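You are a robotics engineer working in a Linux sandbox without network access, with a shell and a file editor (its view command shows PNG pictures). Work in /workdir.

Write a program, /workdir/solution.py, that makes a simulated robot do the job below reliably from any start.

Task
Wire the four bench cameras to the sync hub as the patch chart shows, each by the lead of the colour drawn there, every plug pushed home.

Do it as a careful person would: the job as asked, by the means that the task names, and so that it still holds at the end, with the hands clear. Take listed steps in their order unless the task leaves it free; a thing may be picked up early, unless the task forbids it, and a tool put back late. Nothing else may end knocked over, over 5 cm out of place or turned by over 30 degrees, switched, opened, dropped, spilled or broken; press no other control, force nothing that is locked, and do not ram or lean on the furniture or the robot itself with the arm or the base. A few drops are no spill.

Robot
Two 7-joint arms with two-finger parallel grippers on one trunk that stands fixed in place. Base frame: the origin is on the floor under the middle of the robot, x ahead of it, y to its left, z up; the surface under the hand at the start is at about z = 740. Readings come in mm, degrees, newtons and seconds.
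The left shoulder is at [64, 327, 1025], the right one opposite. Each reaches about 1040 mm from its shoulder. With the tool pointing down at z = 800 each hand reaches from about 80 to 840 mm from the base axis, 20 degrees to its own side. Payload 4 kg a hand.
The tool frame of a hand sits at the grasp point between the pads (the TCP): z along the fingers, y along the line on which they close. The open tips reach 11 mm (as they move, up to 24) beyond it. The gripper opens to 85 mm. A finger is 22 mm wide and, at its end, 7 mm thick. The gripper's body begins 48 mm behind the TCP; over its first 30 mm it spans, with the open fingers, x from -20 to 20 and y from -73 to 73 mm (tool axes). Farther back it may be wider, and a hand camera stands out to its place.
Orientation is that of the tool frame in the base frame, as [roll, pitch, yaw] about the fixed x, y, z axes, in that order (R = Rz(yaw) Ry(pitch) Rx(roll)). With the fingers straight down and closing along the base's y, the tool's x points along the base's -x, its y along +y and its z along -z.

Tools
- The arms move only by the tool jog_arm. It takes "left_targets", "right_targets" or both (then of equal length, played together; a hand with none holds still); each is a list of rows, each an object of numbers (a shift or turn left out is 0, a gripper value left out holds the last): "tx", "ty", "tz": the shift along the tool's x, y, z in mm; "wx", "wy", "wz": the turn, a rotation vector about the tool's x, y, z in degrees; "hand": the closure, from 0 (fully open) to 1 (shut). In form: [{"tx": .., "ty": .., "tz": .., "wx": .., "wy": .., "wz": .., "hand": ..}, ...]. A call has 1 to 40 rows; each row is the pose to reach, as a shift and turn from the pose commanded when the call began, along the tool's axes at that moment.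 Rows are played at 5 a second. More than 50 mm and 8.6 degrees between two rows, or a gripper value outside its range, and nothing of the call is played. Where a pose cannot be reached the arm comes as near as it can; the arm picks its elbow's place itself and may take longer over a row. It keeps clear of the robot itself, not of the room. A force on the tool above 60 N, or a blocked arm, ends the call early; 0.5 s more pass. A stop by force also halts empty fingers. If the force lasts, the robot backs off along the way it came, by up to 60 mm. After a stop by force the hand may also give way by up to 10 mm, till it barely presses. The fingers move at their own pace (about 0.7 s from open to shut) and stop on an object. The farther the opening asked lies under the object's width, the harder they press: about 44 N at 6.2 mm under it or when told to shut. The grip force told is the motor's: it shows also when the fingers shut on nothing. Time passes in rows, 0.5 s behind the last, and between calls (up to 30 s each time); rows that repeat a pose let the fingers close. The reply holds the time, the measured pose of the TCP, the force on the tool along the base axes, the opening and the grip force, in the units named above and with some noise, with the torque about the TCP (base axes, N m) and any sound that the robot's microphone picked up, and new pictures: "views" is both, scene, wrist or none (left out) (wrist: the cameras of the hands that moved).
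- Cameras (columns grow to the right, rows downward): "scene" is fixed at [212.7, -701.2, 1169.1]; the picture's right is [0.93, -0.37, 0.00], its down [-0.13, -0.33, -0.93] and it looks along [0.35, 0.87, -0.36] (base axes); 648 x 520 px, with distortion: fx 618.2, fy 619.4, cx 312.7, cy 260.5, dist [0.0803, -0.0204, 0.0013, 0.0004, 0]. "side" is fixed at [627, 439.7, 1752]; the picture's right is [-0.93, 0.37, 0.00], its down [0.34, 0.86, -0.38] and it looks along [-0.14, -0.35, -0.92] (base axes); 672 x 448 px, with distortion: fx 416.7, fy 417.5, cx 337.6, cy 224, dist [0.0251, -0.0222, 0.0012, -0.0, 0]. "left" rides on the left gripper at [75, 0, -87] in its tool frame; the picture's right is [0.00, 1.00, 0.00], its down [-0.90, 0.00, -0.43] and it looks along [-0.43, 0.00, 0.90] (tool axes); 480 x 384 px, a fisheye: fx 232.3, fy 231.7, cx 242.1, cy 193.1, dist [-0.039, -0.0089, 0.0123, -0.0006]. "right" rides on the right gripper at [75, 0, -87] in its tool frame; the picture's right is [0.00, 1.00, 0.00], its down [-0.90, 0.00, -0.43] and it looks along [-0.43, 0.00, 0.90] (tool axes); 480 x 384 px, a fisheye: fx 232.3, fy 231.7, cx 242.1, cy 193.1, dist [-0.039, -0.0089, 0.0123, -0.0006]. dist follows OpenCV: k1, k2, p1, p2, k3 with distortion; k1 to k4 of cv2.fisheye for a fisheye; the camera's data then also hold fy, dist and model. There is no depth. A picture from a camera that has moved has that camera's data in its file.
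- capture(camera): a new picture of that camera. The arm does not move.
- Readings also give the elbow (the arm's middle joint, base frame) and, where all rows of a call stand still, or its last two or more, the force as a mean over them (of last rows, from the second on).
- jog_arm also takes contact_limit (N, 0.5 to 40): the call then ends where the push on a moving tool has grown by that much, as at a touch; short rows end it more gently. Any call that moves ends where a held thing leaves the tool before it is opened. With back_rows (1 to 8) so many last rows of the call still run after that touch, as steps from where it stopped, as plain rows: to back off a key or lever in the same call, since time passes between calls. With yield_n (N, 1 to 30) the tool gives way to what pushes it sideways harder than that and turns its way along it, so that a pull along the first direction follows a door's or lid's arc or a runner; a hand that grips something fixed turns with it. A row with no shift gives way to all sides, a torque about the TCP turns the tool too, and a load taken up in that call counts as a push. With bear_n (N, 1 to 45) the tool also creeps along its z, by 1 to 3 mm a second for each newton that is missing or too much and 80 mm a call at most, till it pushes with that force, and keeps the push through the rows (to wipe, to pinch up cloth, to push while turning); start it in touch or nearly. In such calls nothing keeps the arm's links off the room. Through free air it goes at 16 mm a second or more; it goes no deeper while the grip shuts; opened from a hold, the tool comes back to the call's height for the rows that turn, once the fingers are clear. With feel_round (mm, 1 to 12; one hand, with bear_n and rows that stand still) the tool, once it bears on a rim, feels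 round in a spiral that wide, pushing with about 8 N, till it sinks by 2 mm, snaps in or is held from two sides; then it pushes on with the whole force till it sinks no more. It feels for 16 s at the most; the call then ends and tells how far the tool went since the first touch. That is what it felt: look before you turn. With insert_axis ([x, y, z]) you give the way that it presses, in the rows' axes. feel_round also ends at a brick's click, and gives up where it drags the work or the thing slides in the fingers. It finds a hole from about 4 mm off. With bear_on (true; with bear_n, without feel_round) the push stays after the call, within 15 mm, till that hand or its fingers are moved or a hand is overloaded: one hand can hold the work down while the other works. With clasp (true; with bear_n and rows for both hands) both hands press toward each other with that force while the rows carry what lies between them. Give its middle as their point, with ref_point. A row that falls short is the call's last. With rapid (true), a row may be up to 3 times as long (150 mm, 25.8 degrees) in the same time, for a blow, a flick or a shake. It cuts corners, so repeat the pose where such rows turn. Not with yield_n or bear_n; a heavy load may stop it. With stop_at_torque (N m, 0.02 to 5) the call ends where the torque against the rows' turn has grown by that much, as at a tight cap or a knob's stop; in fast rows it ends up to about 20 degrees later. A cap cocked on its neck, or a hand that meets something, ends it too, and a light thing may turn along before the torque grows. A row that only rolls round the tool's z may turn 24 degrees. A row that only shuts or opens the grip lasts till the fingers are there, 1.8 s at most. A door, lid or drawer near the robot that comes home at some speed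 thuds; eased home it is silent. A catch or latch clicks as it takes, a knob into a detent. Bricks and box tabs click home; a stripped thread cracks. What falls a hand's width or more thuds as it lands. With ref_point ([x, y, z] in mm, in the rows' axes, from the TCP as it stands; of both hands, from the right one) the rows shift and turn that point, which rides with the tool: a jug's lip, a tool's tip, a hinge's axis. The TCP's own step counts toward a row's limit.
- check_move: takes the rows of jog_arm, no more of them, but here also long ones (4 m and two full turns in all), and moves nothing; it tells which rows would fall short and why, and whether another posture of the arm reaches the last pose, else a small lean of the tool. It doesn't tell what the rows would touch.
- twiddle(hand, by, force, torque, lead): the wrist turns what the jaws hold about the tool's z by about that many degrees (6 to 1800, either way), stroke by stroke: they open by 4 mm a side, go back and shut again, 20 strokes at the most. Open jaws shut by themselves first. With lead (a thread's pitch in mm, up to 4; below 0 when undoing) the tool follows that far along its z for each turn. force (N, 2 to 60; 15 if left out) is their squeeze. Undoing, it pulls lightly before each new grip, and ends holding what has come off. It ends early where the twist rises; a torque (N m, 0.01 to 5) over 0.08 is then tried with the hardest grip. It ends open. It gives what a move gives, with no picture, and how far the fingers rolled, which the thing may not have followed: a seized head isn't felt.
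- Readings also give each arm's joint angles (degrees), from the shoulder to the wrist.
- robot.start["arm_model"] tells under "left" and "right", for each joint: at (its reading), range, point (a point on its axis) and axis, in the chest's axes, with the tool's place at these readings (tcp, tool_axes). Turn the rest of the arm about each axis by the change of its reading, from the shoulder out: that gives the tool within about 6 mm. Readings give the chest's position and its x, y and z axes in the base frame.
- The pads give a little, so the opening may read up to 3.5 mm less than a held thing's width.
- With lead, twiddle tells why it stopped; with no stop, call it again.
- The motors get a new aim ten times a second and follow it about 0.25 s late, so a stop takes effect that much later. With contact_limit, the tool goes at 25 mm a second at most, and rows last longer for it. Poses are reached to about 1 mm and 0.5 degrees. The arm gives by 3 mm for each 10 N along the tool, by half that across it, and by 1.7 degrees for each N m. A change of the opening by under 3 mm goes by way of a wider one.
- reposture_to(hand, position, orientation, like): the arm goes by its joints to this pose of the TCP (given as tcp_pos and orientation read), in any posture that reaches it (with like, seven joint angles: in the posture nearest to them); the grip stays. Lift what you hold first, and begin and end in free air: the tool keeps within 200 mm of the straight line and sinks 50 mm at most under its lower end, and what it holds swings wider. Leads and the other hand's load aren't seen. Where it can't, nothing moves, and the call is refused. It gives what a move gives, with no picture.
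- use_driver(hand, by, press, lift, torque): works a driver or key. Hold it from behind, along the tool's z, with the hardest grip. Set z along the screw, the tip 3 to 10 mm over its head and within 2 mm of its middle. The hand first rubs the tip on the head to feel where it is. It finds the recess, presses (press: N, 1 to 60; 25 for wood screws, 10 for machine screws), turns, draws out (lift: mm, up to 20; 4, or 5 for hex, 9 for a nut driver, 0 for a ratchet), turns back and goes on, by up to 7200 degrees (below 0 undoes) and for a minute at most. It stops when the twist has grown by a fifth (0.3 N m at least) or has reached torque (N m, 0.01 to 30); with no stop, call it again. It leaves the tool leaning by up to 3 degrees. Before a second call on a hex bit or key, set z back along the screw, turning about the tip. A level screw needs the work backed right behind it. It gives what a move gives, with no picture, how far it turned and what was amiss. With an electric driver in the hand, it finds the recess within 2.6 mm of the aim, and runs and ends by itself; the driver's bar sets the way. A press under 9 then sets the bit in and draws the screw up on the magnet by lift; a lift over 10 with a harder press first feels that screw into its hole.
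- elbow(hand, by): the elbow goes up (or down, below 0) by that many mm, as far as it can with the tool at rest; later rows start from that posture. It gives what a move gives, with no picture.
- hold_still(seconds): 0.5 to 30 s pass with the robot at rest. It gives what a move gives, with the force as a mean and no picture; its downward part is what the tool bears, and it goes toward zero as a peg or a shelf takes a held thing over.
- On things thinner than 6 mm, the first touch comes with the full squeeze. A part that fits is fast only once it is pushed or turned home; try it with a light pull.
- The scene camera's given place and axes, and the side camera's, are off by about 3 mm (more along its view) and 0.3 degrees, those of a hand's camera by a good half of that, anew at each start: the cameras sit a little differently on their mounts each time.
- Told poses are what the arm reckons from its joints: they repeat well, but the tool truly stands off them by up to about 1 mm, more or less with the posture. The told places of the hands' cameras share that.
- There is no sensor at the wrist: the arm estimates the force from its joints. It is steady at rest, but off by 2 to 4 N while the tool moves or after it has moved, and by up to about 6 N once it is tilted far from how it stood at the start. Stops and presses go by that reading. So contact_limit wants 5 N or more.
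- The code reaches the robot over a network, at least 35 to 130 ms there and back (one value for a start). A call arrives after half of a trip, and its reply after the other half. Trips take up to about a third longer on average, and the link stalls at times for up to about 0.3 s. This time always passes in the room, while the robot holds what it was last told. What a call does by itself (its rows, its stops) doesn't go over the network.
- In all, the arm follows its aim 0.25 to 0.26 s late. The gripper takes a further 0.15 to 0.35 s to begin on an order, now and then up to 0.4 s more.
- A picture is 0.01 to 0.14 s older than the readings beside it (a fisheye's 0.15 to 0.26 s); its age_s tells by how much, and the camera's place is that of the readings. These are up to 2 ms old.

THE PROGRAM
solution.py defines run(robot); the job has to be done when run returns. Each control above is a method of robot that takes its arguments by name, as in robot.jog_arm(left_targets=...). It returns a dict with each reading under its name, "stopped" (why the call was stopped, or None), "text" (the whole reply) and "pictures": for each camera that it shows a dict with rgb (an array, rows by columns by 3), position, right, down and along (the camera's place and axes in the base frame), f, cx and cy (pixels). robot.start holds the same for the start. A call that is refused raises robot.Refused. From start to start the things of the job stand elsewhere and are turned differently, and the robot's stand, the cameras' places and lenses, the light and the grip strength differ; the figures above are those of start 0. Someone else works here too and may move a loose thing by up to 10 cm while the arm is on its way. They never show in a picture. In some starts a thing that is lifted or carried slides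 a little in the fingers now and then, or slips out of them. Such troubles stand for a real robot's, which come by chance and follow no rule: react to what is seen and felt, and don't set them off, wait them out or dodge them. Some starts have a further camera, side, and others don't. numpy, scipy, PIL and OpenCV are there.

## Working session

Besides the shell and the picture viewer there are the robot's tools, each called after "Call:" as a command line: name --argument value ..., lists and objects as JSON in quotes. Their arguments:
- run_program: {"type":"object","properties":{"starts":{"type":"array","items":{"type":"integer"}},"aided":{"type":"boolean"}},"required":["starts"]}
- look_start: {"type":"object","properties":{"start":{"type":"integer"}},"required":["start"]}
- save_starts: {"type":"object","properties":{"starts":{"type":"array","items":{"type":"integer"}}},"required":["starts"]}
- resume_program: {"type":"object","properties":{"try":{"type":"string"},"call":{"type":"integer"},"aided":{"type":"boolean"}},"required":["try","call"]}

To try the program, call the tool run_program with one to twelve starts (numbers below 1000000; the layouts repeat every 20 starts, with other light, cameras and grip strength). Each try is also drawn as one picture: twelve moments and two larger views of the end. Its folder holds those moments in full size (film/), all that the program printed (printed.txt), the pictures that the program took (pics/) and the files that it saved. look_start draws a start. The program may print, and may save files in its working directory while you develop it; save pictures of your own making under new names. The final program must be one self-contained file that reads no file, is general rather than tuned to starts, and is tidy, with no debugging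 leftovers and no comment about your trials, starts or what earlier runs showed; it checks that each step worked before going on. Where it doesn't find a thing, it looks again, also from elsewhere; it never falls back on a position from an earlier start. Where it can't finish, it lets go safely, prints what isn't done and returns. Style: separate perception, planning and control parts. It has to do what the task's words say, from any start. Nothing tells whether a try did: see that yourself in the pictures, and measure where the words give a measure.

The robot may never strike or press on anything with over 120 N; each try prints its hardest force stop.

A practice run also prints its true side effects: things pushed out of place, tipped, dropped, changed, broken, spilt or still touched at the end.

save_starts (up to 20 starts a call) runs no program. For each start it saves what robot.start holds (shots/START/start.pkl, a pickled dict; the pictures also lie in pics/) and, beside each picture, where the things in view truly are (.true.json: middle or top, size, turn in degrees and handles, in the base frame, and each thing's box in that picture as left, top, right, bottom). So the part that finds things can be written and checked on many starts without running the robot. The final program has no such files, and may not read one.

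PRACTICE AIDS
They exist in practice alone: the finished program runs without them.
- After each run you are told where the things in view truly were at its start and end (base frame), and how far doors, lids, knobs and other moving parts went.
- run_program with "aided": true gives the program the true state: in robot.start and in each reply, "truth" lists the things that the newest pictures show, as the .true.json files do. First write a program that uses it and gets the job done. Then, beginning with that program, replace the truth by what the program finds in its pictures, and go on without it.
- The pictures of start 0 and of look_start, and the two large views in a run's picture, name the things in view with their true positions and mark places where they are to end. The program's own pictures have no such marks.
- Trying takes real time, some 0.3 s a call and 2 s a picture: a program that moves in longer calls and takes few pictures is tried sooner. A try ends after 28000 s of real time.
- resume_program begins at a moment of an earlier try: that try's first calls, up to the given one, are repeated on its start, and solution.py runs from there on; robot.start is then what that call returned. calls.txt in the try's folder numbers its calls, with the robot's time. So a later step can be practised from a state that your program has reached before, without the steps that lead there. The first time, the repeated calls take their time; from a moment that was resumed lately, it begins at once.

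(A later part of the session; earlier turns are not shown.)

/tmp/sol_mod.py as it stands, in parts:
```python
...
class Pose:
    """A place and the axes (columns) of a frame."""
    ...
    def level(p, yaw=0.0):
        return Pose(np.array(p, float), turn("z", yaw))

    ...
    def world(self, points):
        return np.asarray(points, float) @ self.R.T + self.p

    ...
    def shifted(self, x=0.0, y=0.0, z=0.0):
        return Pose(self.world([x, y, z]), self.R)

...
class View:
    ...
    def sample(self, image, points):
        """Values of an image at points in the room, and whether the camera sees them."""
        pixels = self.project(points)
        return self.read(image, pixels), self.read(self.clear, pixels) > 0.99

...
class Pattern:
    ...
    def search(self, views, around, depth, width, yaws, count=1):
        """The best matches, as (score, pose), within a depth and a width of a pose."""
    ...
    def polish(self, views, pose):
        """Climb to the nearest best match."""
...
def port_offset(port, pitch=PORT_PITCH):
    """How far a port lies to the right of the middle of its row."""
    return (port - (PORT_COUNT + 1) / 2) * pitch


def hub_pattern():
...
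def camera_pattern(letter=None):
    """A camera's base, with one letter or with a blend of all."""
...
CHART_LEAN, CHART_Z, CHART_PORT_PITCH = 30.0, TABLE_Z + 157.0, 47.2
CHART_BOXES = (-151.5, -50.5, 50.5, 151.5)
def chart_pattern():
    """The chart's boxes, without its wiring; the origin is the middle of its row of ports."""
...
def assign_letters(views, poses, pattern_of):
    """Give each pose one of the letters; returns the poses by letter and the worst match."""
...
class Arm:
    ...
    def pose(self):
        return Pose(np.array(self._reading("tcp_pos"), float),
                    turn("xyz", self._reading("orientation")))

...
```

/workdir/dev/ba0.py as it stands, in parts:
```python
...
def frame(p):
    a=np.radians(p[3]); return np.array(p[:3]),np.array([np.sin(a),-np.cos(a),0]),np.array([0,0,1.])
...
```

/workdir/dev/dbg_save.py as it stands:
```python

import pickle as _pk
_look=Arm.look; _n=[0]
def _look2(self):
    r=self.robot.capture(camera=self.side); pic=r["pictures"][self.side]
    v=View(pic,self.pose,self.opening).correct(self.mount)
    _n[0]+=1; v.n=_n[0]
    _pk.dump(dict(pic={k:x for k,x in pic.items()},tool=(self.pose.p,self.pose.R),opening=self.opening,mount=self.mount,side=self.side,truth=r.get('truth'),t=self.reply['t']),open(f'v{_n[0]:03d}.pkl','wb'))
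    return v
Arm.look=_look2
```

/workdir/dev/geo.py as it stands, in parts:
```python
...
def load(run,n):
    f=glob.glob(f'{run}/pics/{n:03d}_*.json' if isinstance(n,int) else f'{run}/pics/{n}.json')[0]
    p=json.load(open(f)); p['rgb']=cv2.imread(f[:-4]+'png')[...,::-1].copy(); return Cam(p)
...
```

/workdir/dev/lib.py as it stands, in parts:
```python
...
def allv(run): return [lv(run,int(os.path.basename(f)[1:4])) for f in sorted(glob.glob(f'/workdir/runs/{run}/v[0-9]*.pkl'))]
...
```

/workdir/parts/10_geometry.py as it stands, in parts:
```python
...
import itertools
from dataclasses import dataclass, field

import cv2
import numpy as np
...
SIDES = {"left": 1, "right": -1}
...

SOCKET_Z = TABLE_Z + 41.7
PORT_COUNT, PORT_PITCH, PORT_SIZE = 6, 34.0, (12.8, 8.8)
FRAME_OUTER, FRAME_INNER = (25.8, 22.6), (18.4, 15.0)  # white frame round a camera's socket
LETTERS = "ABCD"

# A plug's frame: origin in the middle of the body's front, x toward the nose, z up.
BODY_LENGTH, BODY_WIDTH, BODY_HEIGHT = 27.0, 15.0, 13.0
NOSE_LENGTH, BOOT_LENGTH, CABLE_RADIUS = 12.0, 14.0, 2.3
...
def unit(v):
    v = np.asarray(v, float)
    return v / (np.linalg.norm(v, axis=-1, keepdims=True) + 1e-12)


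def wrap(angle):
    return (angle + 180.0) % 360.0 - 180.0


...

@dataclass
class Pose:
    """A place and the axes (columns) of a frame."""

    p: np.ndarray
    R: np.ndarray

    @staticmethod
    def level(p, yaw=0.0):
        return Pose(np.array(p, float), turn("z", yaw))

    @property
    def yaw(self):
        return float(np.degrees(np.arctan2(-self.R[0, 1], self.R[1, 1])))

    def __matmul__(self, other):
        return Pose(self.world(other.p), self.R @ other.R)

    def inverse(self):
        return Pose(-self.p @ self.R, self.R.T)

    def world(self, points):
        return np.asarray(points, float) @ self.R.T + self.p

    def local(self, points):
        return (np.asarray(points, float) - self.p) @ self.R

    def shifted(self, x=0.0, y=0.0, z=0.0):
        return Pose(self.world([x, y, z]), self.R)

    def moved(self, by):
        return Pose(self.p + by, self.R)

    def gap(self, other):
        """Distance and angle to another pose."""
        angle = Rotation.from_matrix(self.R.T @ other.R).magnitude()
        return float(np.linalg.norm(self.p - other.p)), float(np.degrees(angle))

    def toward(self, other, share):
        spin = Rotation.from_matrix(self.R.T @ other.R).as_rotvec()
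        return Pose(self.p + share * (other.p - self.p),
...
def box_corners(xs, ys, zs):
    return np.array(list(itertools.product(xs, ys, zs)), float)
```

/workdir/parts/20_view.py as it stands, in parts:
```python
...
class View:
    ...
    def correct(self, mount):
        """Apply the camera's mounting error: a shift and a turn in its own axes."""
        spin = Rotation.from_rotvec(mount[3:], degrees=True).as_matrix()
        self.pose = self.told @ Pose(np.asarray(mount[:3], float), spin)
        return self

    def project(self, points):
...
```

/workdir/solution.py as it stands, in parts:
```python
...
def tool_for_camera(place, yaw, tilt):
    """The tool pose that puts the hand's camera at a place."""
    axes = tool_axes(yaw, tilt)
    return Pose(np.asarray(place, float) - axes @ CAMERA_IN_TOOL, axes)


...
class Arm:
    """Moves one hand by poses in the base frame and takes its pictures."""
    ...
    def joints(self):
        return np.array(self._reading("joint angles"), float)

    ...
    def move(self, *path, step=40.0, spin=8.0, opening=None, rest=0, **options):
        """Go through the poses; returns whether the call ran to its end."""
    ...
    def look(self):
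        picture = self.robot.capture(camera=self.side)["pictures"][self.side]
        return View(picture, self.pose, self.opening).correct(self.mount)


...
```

View /workdir/view/a.png

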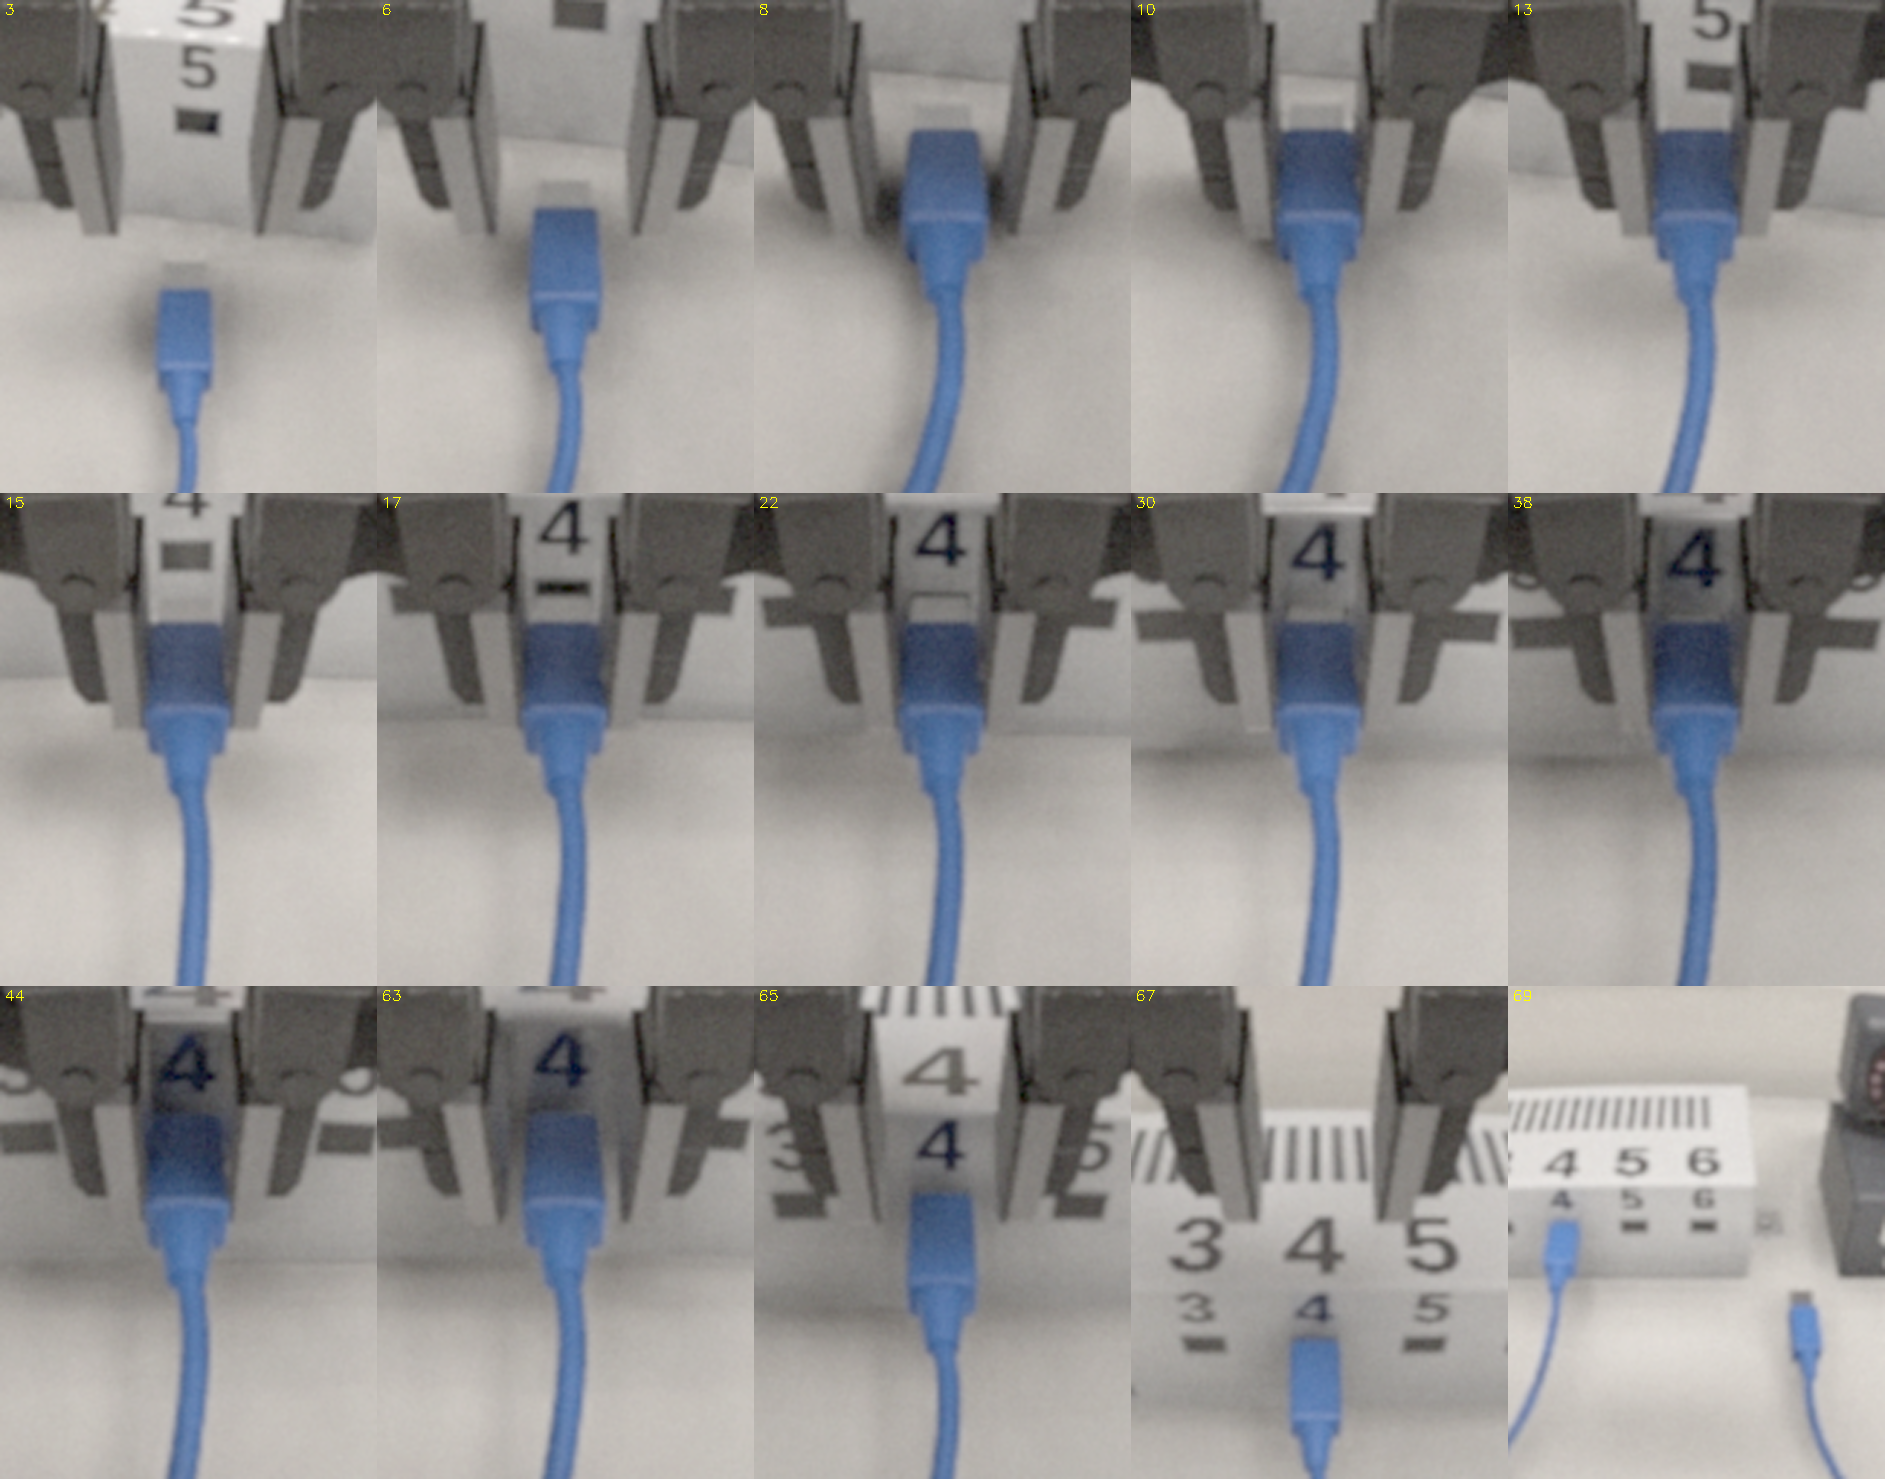

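```bash
cd /workdir/dev; cat >> lib.py <<'EOF'
def plug_truth(things):
    out=[]
    for t in things:
        if t['name'].endswith('plug'):
            P=Pose.level(t['centre'],t['yaw']+90); out.append((t['name'].split()[0],P.shifted(x=14.5),t['tilt']))
    return out
def start_truth(s):
    seen={}
    for f in glob.glob(f'/workdir/shots/{s%20}/pics/*.true.json'):
        for t in json.load(open(f))['things']: seen[(t['name'],tuple(t['centre']))]=t
    return plug_truth(seen.values())
EOF
cat > t5.py <<'EOF'
from lib import *
for s in range(10):
    V=allv(f'006_start{s}'); T=start_truth(s)
    for v in (V[3],V[6]):
        rgb=v.rgb.astype(np.float32)
        px=rgb[v.clear>0]; g=px.mean(1); px=px[(g>np.percentile(g,40))&(px.max(1)<252)]
        grey=np.median(px,0)
        hsv=cv2.cvtColor(cv2.GaussianBlur(rgb,None,.7)/grey,cv2.COLOR_RGB2HSV)
        o=[]
        for c,P,_ in T:
            val,seen=v.sample(hsv,P.world([[-13,0,3],[-13,0,3]]))
            if seen[0] and np.linalg.norm(P.p-v.pose.p)<420: o.append(f"{c[0]} {val[0,0]:.0f}/{val[0,1]:.2f}/{val[0,2]:.2f}")
        tab=hsv[(v.clear>0)]
        print(s,grey,'tabS',np.percentile(tab[:,1],[50,80]),' '.join(o))
EOF
python3 t5.py
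```

```text
0 [168. 162. 158.] tabS [0.01 0.04] y 47/0.68/1.25 y 47/0.69/1.27 g 135/0.52/0.45 g 134/0.50/0.54
0 [148. 141. 134.] tabS [0.01 0.07] y 48/0.79/1.17 r 2/0.67/0.89 r 2/0.72/0.76 b 221/0.74/0.86 b 221/0.72/0.78
1 [203. 189. 172.] tabS [0.02 0.04] y 48/0.73/1.19 y 48/0.75/1.09 g 132/0.44/0.52 g 132/0.48/0.52
1 [151. 145. 133.] tabS [0.01 0.07] y 48/0.81/1.15 r 2/0.71/0.77 r 3/0.70/0.85 b 221/0.71/0.86 b 222/0.70/0.83
2 [156. 151. 146.] tabS [0.01 0.07] r 1/0.55/1.03 r 2/0.63/0.97 b 221/0.70/0.95 b 222/0.67/0.93
2 [124. 119. 114.] tabS [0.02 0.05] y 48/0.78/1.17 y 49/0.81/1.15 g 133/0.53/0.59 g 134/0.47/0.69 b 222/0.68/0.98
3 [163. 166. 168.] tabS [0.01 0.07] y 48/0.79/1.14 r 1/0.61/0.94 r 2/0.65/0.84 b 221/0.70/0.89 b 221/0.72/0.78
3 [174. 173. 173.] tabS [0.01 0.03] y 47/0.73/1.19 y 48/0.74/1.10 g 135/0.51/0.53 g 136/0.51/0.61
4 [155. 157. 164.] tabS [0.01 0.04] y 47/0.73/1.11 y 48/0.74/1.21 g 136/0.50/0.62 g 136/0.51/0.62 b 222/0.67/1.03
4 [183. 180. 173.] tabS [0.01 0.07] r 2/0.69/0.73 r 2/0.70/0.84 b 221/0.68/1.00 b 222/0.67/0.90
5 [168. 166. 159.] tabS [0.01 0.08] r 2/0.67/0.89 r 2/0.65/0.92 b 221/0.69/0.89 b 221/0.71/0.84
5 [156. 146. 134.] tabS [0.02 0.05] y 47/0.74/1.20 y 48/0.77/1.14 g 134/0.51/0.51 g 135/0.52/0.47
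6 [192. 179. 166.] tabS [0.01 0.07] r 1/0.61/0.94 r 2/0.63/0.95 b 221/0.69/0.95 b 222/0.65/0.97
6 [199. 191. 177.] tabS [0.01 0.04] y 48/0.74/1.16 y 49/0.78/1.16 g 134/0.50/0.64 g 134/0.49/0.64 b 222/0.63/0.98
7 [174. 171. 166.] tabS [0.01 0.07] y 48/0.77/1.13 r 2/0.69/0.86 r 2/0.71/0.81 b 222/0.70/0.87 b 221/0.70/0.79
7 [169. 166. 159.] tabS [0.01 0.04] y 46/0.69/1.05 y 46/0.79/0.72 g 135/0.50/0.55 g 135/0.46/0.60
8 [160. 150. 144.] tabS [0.01 0.07] r 2/0.69/0.78 r 2/0.70/0.79 b 221/0.71/0.88 b 222/0.71/0.78
8 [153. 145. 140.] tabS [0.01 0.04] y 48/0.75/1.16 y 48/0.76/1.09 g 135/0.50/0.60 g 135/0.42/0.75
9 [187. 179. 168.] tabS [0.01 0.05] y 48/0.71/1.08 y 47/0.78/0.87 g 134/0.52/0.47 g 133/0.51/0.46
9 [160. 157. 151.] tabS [0.02 0.08] y 49/0.79/1.13 r 1/0.68/0.92 r 1/0.66/0.94 b 221/0.71/0.93 b 221/0.72/0.89
```

```bash
cd /workdir; python3 - <<'EOF'
import re
s=open('parts/10_geometry.py').read()
s=s.replace("from dataclasses import dataclass, field\n","from dataclasses import dataclass, field\nfrom functools import cached_property\n")
s=s.replace('LETTERS = "ABCD"\n','LETTERS = "ABCD"\nHUES = {"red": 2.0, "yellow": 48.0, "green": 134.0, "blue": 221.0}\n')
open('parts/10_geometry.py','w').write(s)
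s=open('parts/20_view.py').read()
s=s.replace('''    @staticmethod
    def read(image, pixels):''','''    @cached_property
    def _tint(self):
        """Hue, chroma and brightness, with the grey of the room taken as white."""
        rgb = cv2.GaussianBlur(self.rgb.astype(np.float32), None, 0.6)
        lit = rgb[(self.clear > 0) & (rgb.max(axis=2) < 252)]
        grey = np.median(lit[lit.mean(axis=1) >= np.percentile(lit.mean(axis=1), 40)], axis=0)
        hue, saturation, value = cv2.split(cv2.cvtColor(rgb / grey, cv2.COLOR_RGB2HSV))
        return hue, saturation * value, value

    def chroma(self, colour):
        """How much of a colour each pixel holds; unlike saturation it mixes evenly at edges."""
        hue, chroma, _ = self._tint
        return chroma * np.clip((30 - np.abs(wrap(hue - HUES[colour]))) / 12, 0, 1)

    def mask(self, colour):
        """From 0 to 1: whether a pixel has a colour, in light or in shade."""
        middle = 0.19 if colour == "green" else 0.31
        return np.clip((self.chroma(colour) / (self._tint[2] + 0.1) - middle) / 0.2 + 0.5, 0, 1)

    @staticmethod
    def read(image, pixels):''')
s+='''

@dataclass
class Edges:
    """Points on the edges of a thing, each with the edge's way and a step to its bright side."""

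    points: np.ndarray
    along: np.ndarray
    bright: np.ndarray

    @staticmethod
    def of(lines, spacing=2.0):
        """From lines given as (one end, other end, step to the bright side)."""
        rows = []
        for a, b, bright in np.array(lines, float):
            count = max(2, round(np.linalg.norm(b - a) / spacing))
            rows += [(p, unit(b - a), unit(bright)) for p in np.linspace(a, b, count)]
        return Edges(*np.array(rows).transpose(1, 0, 2))


class Sighting:
    """Where a picture shows the edges of a thing, looked for near where a pose puts them."""

    def __init__(self, view, image, edges, pose, reach, clear=None):
        points = pose.world(edges.points)
        pixels = view.project(points)
        along = unit(view.project(points + 0.1 * edges.along @ pose.R.T) - pixels)
        bright = view.project(points + 0.1 * edges.bright @ pose.R.T) - pixels
        normals = along[:, ::-1] * [1, -1]
        normals *= np.sign((normals * bright).sum(axis=1, keepdims=True))

        steps = np.arange(-reach - 1.5, reach + 1.6, 0.25)
        across = pixels[:, None] + steps[:, None] * normals[:, None]
        profile = np.mean([view.read(image, across + k * along[:, None]) for k in (-1, 0, 1)], axis=0)
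        slope = ndimage.gaussian_filter1d(profile, 2.5, axis=1, order=1, mode="nearest")[:, 5:-5]
        peak = slope.argmax(axis=1)
        inner = np.clip(peak, 1, slope.shape[1] - 2)
        before, top, after = (slope[np.arange(len(peak)), inner + k] for k in (-1, 0, 1))
        offset = steps[5 + inner] + 0.125 * (before - after) / np.minimum(before - 2 * top + after, -1e-9)

        visible = np.ones(len(peak), bool) if clear is None else view.read(clear, pixels) > 0.99
        good = visible & (peak == inner) & (top > 0)
        if good.any():
            good &= top > 0.3 * np.percentile(top[good], 70)
        self.view, self.share = view, good.mean()
        self.points, self.normals = edges.points[good], normals[good]
        self.pixels = (pixels + offset[:, None] * normals)[good]

    def misses(self, pose):
        """By how many pixels the edges miss what was seen, with the thing at a pose."""
        return ((self.view.project(pose.world(self.points)) - self.pixels) * self.normals).sum(axis=1)
'''
open('parts/20_view.py','w').write(s)
EOF
cat > parts/40_calib.py <<'EOF'


def read_chart(views, chart):
    """The wiring that the chart draws, as {letter: (colour, port)}, or None if it isn't plain."""
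    boxes, worst = assign_letters(views, [chart.shifted(y=-u) for u in CHART_BOXES], chart_letter_pattern)
    lean = np.radians(CHART_LEAN)

    def colour_at(pose, heights):
        points = pose.world([[[v * np.sin(lean), y, v * np.cos(lean)] for v in heights]
                             for y in np.arange(-10, 10.1)])
        amounts = dict.fromkeys(HUES, 0.0)
        for view, colour in itertools.product(views, HUES):
            mask, seen = view.sample(view.mask(colour), points)
            amounts[colour] = max(amounts[colour], (mask * seen).mean())
        best = max(amounts, key=amounts.get)
        return best if amounts[best] > 0.06 else None

    ports = {colour_at(chart.shifted(y=-port_offset(port, CHART_PORT_PITCH)), range(8, 22)): port
             for port in range(1, PORT_COUNT + 1)}
    colours = {letter: colour_at(box, range(103, 116)) for letter, box in boxes.items()}
    if worst < 0.3 or set(colours.values()) != set(HUES) or not set(HUES) <= set(ports):
        return None
    return {letter: (colour, ports[colour]) for letter, colour in sorted(colours.items())}


# ======================================================================================
# Perception: how a hand's camera sits, and where the sockets are for that hand
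# ======================================================================================


def rectangle_lines(y, size, sign):
    """The sides of a rectangle on a fixture's front; bright outside (sign 1) or inside (-1)."""
    w, h = size[0] / 2, size[1] / 2
    return [line for s in (1, -1) for line in (
        ([0, y + s * w, 2 - h], [0, y + s * w, h - 2], [0, s * sign, 0]),
        ([0, y + 2 - w, s * h], [0, y + w - 2, s * h], [0, 0, s * sign]))]


def fixture_edges(name):
    if name == "hub":
        return Edges.of([line for port in range(1, PORT_COUNT + 1)
                         for line in rectangle_lines(-port_offset(port), PORT_SIZE, 1)], 3.0)
    return Edges.of(rectangle_lines(0, FRAME_OUTER, -1) + rectangle_lines(0, FRAME_INNER, 1))


def finger_edges(tip=11.0, x=11.0, inner=42.6, outer=49.6):
    """The outline of the open pads as the hand's camera sees them, in the tool frame."""
    return Edges.of([line for s in (1, -1) for line in (
        ([-x, s * inner, tip - 32], [-x, s * inner, tip - 4], [0, -s, 0]),
        ([3 - x, s * inner, tip], [x - 3, s * inner, tip], [0, -s, 0]),
        ([x, s * (inner + 2), tip], [x, s * (outer - 2), tip], [0, 0, 1]),
        ([x, s * outer, tip - 6], [x, s * outer, tip - 2], [0, s, 0]))], 1.2)


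class Calibration:
    """Fits a hand camera's mounting error and the fixtures' poses to that hand's pictures.

    The open fingers tie the camera to the tool; the sockets, seen from several places, tie it to
    the bench. The poses are in the frame that this arm reckons in, so its own errors drop out.
    """

    RANGE = 290.0

    def __init__(self):
        self.views = []
        self.mount = np.zeros(6)
        self.fixtures = {}

    def _shows(self, view, pose):
        offset = pose.local(view.pose.p)
        return np.linalg.norm(offset) < self.RANGE and abs(offset[1]) < 0.9 * abs(offset[0])

    def fit(self, rough):
        """Refine from rough fixture poses; returns the typical miss in pixels."""
        for name, pose in rough.items():
            views = [view.correct(self.mount) for view in self.views if self._shows(view, pose)]
            if views and name not in self.fixtures:
                pattern = hub_pattern() if name == "hub" else camera_pattern(name)
                self.fixtures[name] = Pose.level(pattern.polish(views, pose)[1].p, pose.yaw)
        names = list(self.fixtures)
        edges = {name: fixture_edges(name) for name in names}
        backlit = np.max([view.gray for view in self.views], axis=0)
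        start = np.concatenate([self.mount, [self.fixtures["hub"].p[2], 0, 0, 0]]
                               + [[*self.fixtures[n].p[:2], self.fixtures[n].yaw] for n in names])

        def unpack(values):
            for view in self.views:
                view.correct(values[:6])
            return {name: Pose.level([x, y, values[6]], yaw)
                    for name, (x, y, yaw) in zip(names, values[10:].reshape(-1, 3))}

        def misses(values, sightings, fingers):
            poses = unpack(values)
            bloom = dict(zip(("fingers", "hub", "camera"), values[7:10]))
            parts = [s.misses(poses[name]) + bloom.get(name, bloom["camera"]) for name, s in sightings]
            parts += [(s.misses(s.view.tool) + bloom["fingers"]) / np.sqrt(len(fingers)) for s in fingers]
            priors = [values[:3] * 0.1, values[3:6] * 0.5, [(values[6] - SOCKET_Z) * 0.2],
                      values[7:10] * 0.1, (values[15::3] - values[12]) * 0.3]
            return np.concatenate(parts + priors)

        for reach in (7, 4, 2, 2):
            poses = unpack(start)
            fingers = [Sighting(view, backlit, finger_edges(), view.tool, reach + 2) for view in self.views]
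            sightings = [(name, Sighting(view, view.gray, edges[name], poses[name], min(reach, 4), view.clear))
                         for name in names for view in self.views if self._shows(view, poses[name])]
            result = least_squares(misses, start, args=(sightings, fingers), loss="soft_l1", f_scale=0.3)
            start = result.x
        self.mount, self.fixtures = start[:6], unpack(start)
        self.dbg = (sightings, fingers, start)
        return float(np.median(np.abs(result.fun)))
EOF
cat > parts/50_leads.py <<'EOF'


# ======================================================================================
# Perception: the leads
# ======================================================================================


def plug_pieces():
    """Convex pieces of a plug's coloured part: body, boot and the start of the cable."""
    angles = np.radians(np.arange(0, 360, 30))
    ring = np.stack([0 * angles, np.cos(angles), np.sin(angles)], axis=1)
    boot_end = -BODY_LENGTH - BOOT_LENGTH

    def cone(x0, r0, x1, r1):
        return np.vstack([ring * r0 + [x0, 0, 0], ring * r1 + [x1, 0, 0]])

    body = box_corners((-BODY_LENGTH, 0), (-BODY_WIDTH / 2, BODY_WIDTH / 2), (-BODY_HEIGHT / 2, BODY_HEIGHT / 2))
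    return [body, cone(-BODY_LENGTH, 4.8, boot_end, 3.2), cone(boot_end, CABLE_RADIUS, boot_end - 8, CABLE_RADIUS)]


PLUG_PIECES = plug_pieces()


def draw_plug(view, pose, shape, origin=(0, 0)):
    """The outline of a plug, filled, in a part of a picture."""
    canvas = np.zeros(shape, np.uint8)
    for piece in PLUG_PIECES:
        pixels = (view.project(pose.world(piece)) - origin) * 16
        cv2.fillConvexPoly(canvas, cv2.convexHull(pixels.astype(np.int32)), 1, shift=4)
    return canvas


def body_edges(view, pose):
    """The edges of a plug's body that form its outline from a camera, less what the boot hides."""
    corners = PLUG_PIECES[0]
    hull = cv2.convexHull(view.project(pose.world(corners)).astype(np.float32), returnPoints=False)[:, 0]
    lines = []
    for a, b in zip(corners[hull], corners[np.roll(hull, 1)]):
        trim = 2.0 * unit(b - a)
        lines.append((a + trim, b - trim, corners.mean(axis=0) - (a + b) / 2))
    edges = Edges.of(lines, 1.0)
    boot = cv2.convexHull(view.project(pose.world(np.vstack(PLUG_PIECES[1:]))).astype(np.float32))
    free = np.array([cv2.pointPolygonTest(boot, tuple(pixel), True) < -1.0
                     for pixel in view.project(pose.world(edges.points))])
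    return Edges(edges.points[free], edges.along[free], edges.bright[free])


def fit_plug(view, colour, pose_of, values, stiffness=1e-3):
    """Adjust the values that give a plug's pose till its outline fits the picture.

    Returns the values and the share of the outline that the picture confirms.
    """
    chroma, first = view.chroma(colour), np.array(values, float)
    values, share = first, 0.0
    for reach in (5, 3, 2):
        edges = body_edges(view, pose_of(values))
        seen = Sighting(view, chroma, edges, pose_of(values), reach)
        if len(seen.points) < 10:
            return values, 0.0
        values = least_squares(lambda v: np.r_[seen.misses(pose_of(v)), (v - first) * stiffness],
                               values, loss="soft_l1", f_scale=0.3).x
        share = seen.share * np.mean(np.abs(seen.misses(pose_of(values))) < 1.0)
    return values, share


def plug_match(view, mask, pose, slack=0):
    """How well a picture's colour fills a plug's outline and leaves its rim free, at best
    within so many pixels; returns that and the shift in pixels."""
    pixels = view.project(pose.world(np.vstack(PLUG_PIECES)))
    scale = view.focal[0] / np.linalg.norm(pose.p - view.pose.p)
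    rim = max(2, round(5 * scale))
    origin = np.floor(pixels.min(axis=0)) - rim - 1
    size = (np.ceil(pixels.max(axis=0)) + rim + 2 - origin).astype(int)
    inside = draw_plug(view, pose, size[::-1], origin)
    around = cv2.dilate(inside, cv2.getStructuringElement(cv2.MORPH_ELLIPSE, (2 * rim + 1,) * 2)) - inside
    weights = (inside / inside.sum() - around / max(around.sum(), 1)).astype(np.float32)
    window = cv2.warpAffine(mask, np.c_[np.eye(2), slack - origin], tuple(size + 2 * slack))
    _, score, _, place = cv2.minMaxLoc(cv2.matchTemplate(window, weights, cv2.TM_CCORR))
    return score, np.array(place, float) - slack


class BenchMap:
    """A grid over the part of the table in front of the fixtures."""

    STEP = 2.0

    def __init__(self, hub):
        self.frame = Pose.level([*hub.p[:2], hub.p[2] - SOCKET_HEIGHT], hub.yaw)
        self.xs = np.arange(-400, -1, self.STEP)
        self.ys = np.arange(-590, 591, self.STEP)

    def points(self, height):
        x, y = np.meshgrid(self.xs, self.ys, indexing="ij")
        return self.frame.world(np.stack([x, y, 0 * x + height], axis=-1))


def find_plugs(view, colour, bench, seated=()):
    """The plugs of one colour that lie on the table, as (score, pose), best first."""
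    mask = view.mask(colour) * view.clear
    for pose in seated:
        mask = mask * (1 - cv2.dilate(draw_plug(view, pose, mask.shape), np.ones((5, 5), np.uint8)))
    points = bench.points(BODY_HEIGHT / 2)
    thickness = ndimage.distance_transform_edt(view.read(mask, view.project(points)) > 0.5) * bench.STEP
    thickness *= np.linalg.norm(points - view.pose.p, axis=-1) < 560
    found = []
    for _ in range(6):
        cell = np.unravel_index(thickness.argmax(), thickness.shape)
        if thickness[cell] < 5.0:
            break
        middle = points[cell]
        thickness[np.linalg.norm(points - middle, axis=-1) < 18] = 0
        slack = int(12 * view.focal[0] / np.linalg.norm(middle - view.pose.p)) + 1
        poses = [Pose.level(middle, yaw).shifted(x=BODY_LENGTH / 2) for yaw in range(-180, 180, 10)]
        (score, shift), pose = max(((plug_match(view, mask, pose, slack), pose) for pose in poses),
                                   key=lambda trial: trial[0][0])
        if score < 0.5:
            continue
        per_mm = view.project(middle + np.eye(3)[:2]) - view.project(middle)
        guess = [*(pose.p[:2] + np.linalg.solve(per_mm.T, shift)), pose.yaw]
        (x, y, yaw), share = fit_plug(view, colour, lambda v: Pose.level([*v[:2], middle[2]], v[2]), guess, 0.05)
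        pose = Pose.level([x, y, middle[2]], yaw)
        if share > 0.4 and all(pose.gap(other)[0] > 12 for _, other in found):
            found.append((score * share, pose))
    return sorted(found, key=lambda f: -f[0])
EOF
sed -i 's/^SOCKET_Z = TABLE_Z + 41.7/SOCKET_HEIGHT = 41.7\nSOCKET_Z = TABLE_Z + SOCKET_HEIGHT/' parts/10_geometry.py
cd dev; cat > t6.py <<'EOF'
from lib import *
for s in range(10):
    V=allv(f'006_start{s}'); T=start_truth(s)
    sc,hub=hub_pattern().search(V[:2],Pose.level([640,0,SOCKET_Z]),190,330,(0,))[0]
    ch=[V[4],V[7]]
    a,c=chart_pattern().search(ch[:1],Pose.level(hub.world([220,0,CHART_Z-SOCKET_Z]),hub.yaw),100,200,np.arange(-24,25,8))[0]
    print(s,round(a,2),read_chart(ch[:1],c))
    near=[V[2],V[5]]
    f=camera_pattern().search(near,hub,30,420,(0,),count=4)
    L,w=assign_letters(near,[p for _,p in f[:4]],camera_pattern)
    rough={'hub':hub,**{k:Pose.level(p.p,hub.yaw) for k,p in L.items()}}
    for side in SIDES:
        C=Calibration(); C.views=[v for v in V if v.side==side]; C.RANGE=380
        t=time.time();r=C.fit(rough)
        print('  ',side,round(r,2),C.mount,C.dbg[2][6:10],{k:(*p.p[:2].round(1).tolist(),round(p.yaw,1)) for k,p in C.fixtures.items()},round(time.time()-t,1))
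        v=C.views[2];B=BenchMap(C.fixtures['hub']);o=[];t=time.time()
        for col in HUES:
            for sc,p in find_plugs(v,col,B):
                P=min((P for c,P,_ in T if c==col),key=lambda P:P.gap(p)[0])
                e=P.local(p.p);o.append(f"{col[0]} {sc:.2f} d{np.linalg.norm(p.p-v.pose.p):.0f} {e[0]:.1f},{e[1]:.1f},{wrap(p.yaw-P.yaw):.0f}")
        print('      ',' | '.join(o),round(time.time()-t,1))
EOF
python3 t6.py
```

```text
0 0.84 {'A': ('yellow', 3), 'B': ('red', 5), 'C': ('green', 2), 'D': ('blue', 4)}Traceback (most recent call last):
  File "/workdir/dev/t6.py", line 14, in <module>
    t=time.time();r=C.fit(rough)
                    ~~~~~^^^^^^^
  File "/tmp/sol_mod.py", line 521, in fit
    start = np.concatenate([self.mount, [self.fixtures["hub"].p[2], 0, 0, 0]]
                                         ~~~~~~~~~~~~~^^^^^^^
KeyError: 'hub'
```

```bash
cd /workdir; cat > dev/build.sh <<'EOF'
#!/bin/bash
# usage: build.sh [extra files...]
cd /workdir; cat parts/*.py "$@" > solution.py; python3 -m py_compile solution.py && wc -l solution.py
EOF
chmod +x dev/build.sh
cat > dev/x_survey.py <<'EOF'

def survey(robot):
    arms=[Arm(robot,s) for s in SIDES]
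    for A in arms:
        if A.joints[6]<0 or A.joints[1]<0:
            A.reply=robot.reposture_to(hand=A.side,position=list(map(float,A.pose.p)),orientation=[180,0,180],like=[-10,20,-40,90,15,75,150]); A.aim=A.pose
    def see(A,place,yaw,tilt):
        goal=tool_for_camera(place,yaw,tilt)
        A.move(goal,rest=2); v=A.look()
        print(A.side,v.n,A.joints.round().astype(int).tolist(),np.round(A.reply[A.side+'_elbow']).tolist(),np.round(A.pose.gap(goal),1),A.reply['stopped'] or '',file=LOG)
        return v
    arms.sort(key=lambda A:abs(A.pose.p[1]))
    views=[see(A,[350,170*A.sign,1080],0,28) for A in arms]
    s,hub=hub_pattern().search(views,Pose.level([640,0,SOCKET_Z]),190,330,(-12,-6,0,6,12))[0]
    print('hub',s,hub.p,hub.yaw,file=LOG)
    arms.sort(key=lambda A:A.sign*hub.p[1])
    A=arms[0]
    see(A,hub.world([-190,230*A.sign,190]),hub.yaw,20)
    see(A,hub.world([-200,300*A.sign,330]),hub.yaw,0)
    A=arms[1]
    see(A,[max(hub.p[0]-110,440),hub.p[1]+130*A.sign,1090],hub.yaw-5*A.sign,50)
    see(A,hub.world([-190,230*A.sign,190]),hub.yaw,20)
    for A in arms[::-1]:
        see(A,hub.world([-165,310*A.sign,105]),hub.yaw,15)
        see(A,hub.world([-165,190*A.sign,105]),hub.yaw,15)
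        see(A,hub.world([-165,15*A.sign,105]),hub.yaw,15)
        see(A,hub.world([-140,-15*A.sign,150]),hub.yaw+25*A.sign,8)
        see(A,hub.world([-200,300*A.sign,330]),hub.yaw,0)
def run(robot):
    global LOG
    LOG=open('log.txt','w'); survey(robot); LOG.close()
EOF
dev/build.sh dev/dbg_save.py dev/x_survey.py
```

```text
782 solution.py
```

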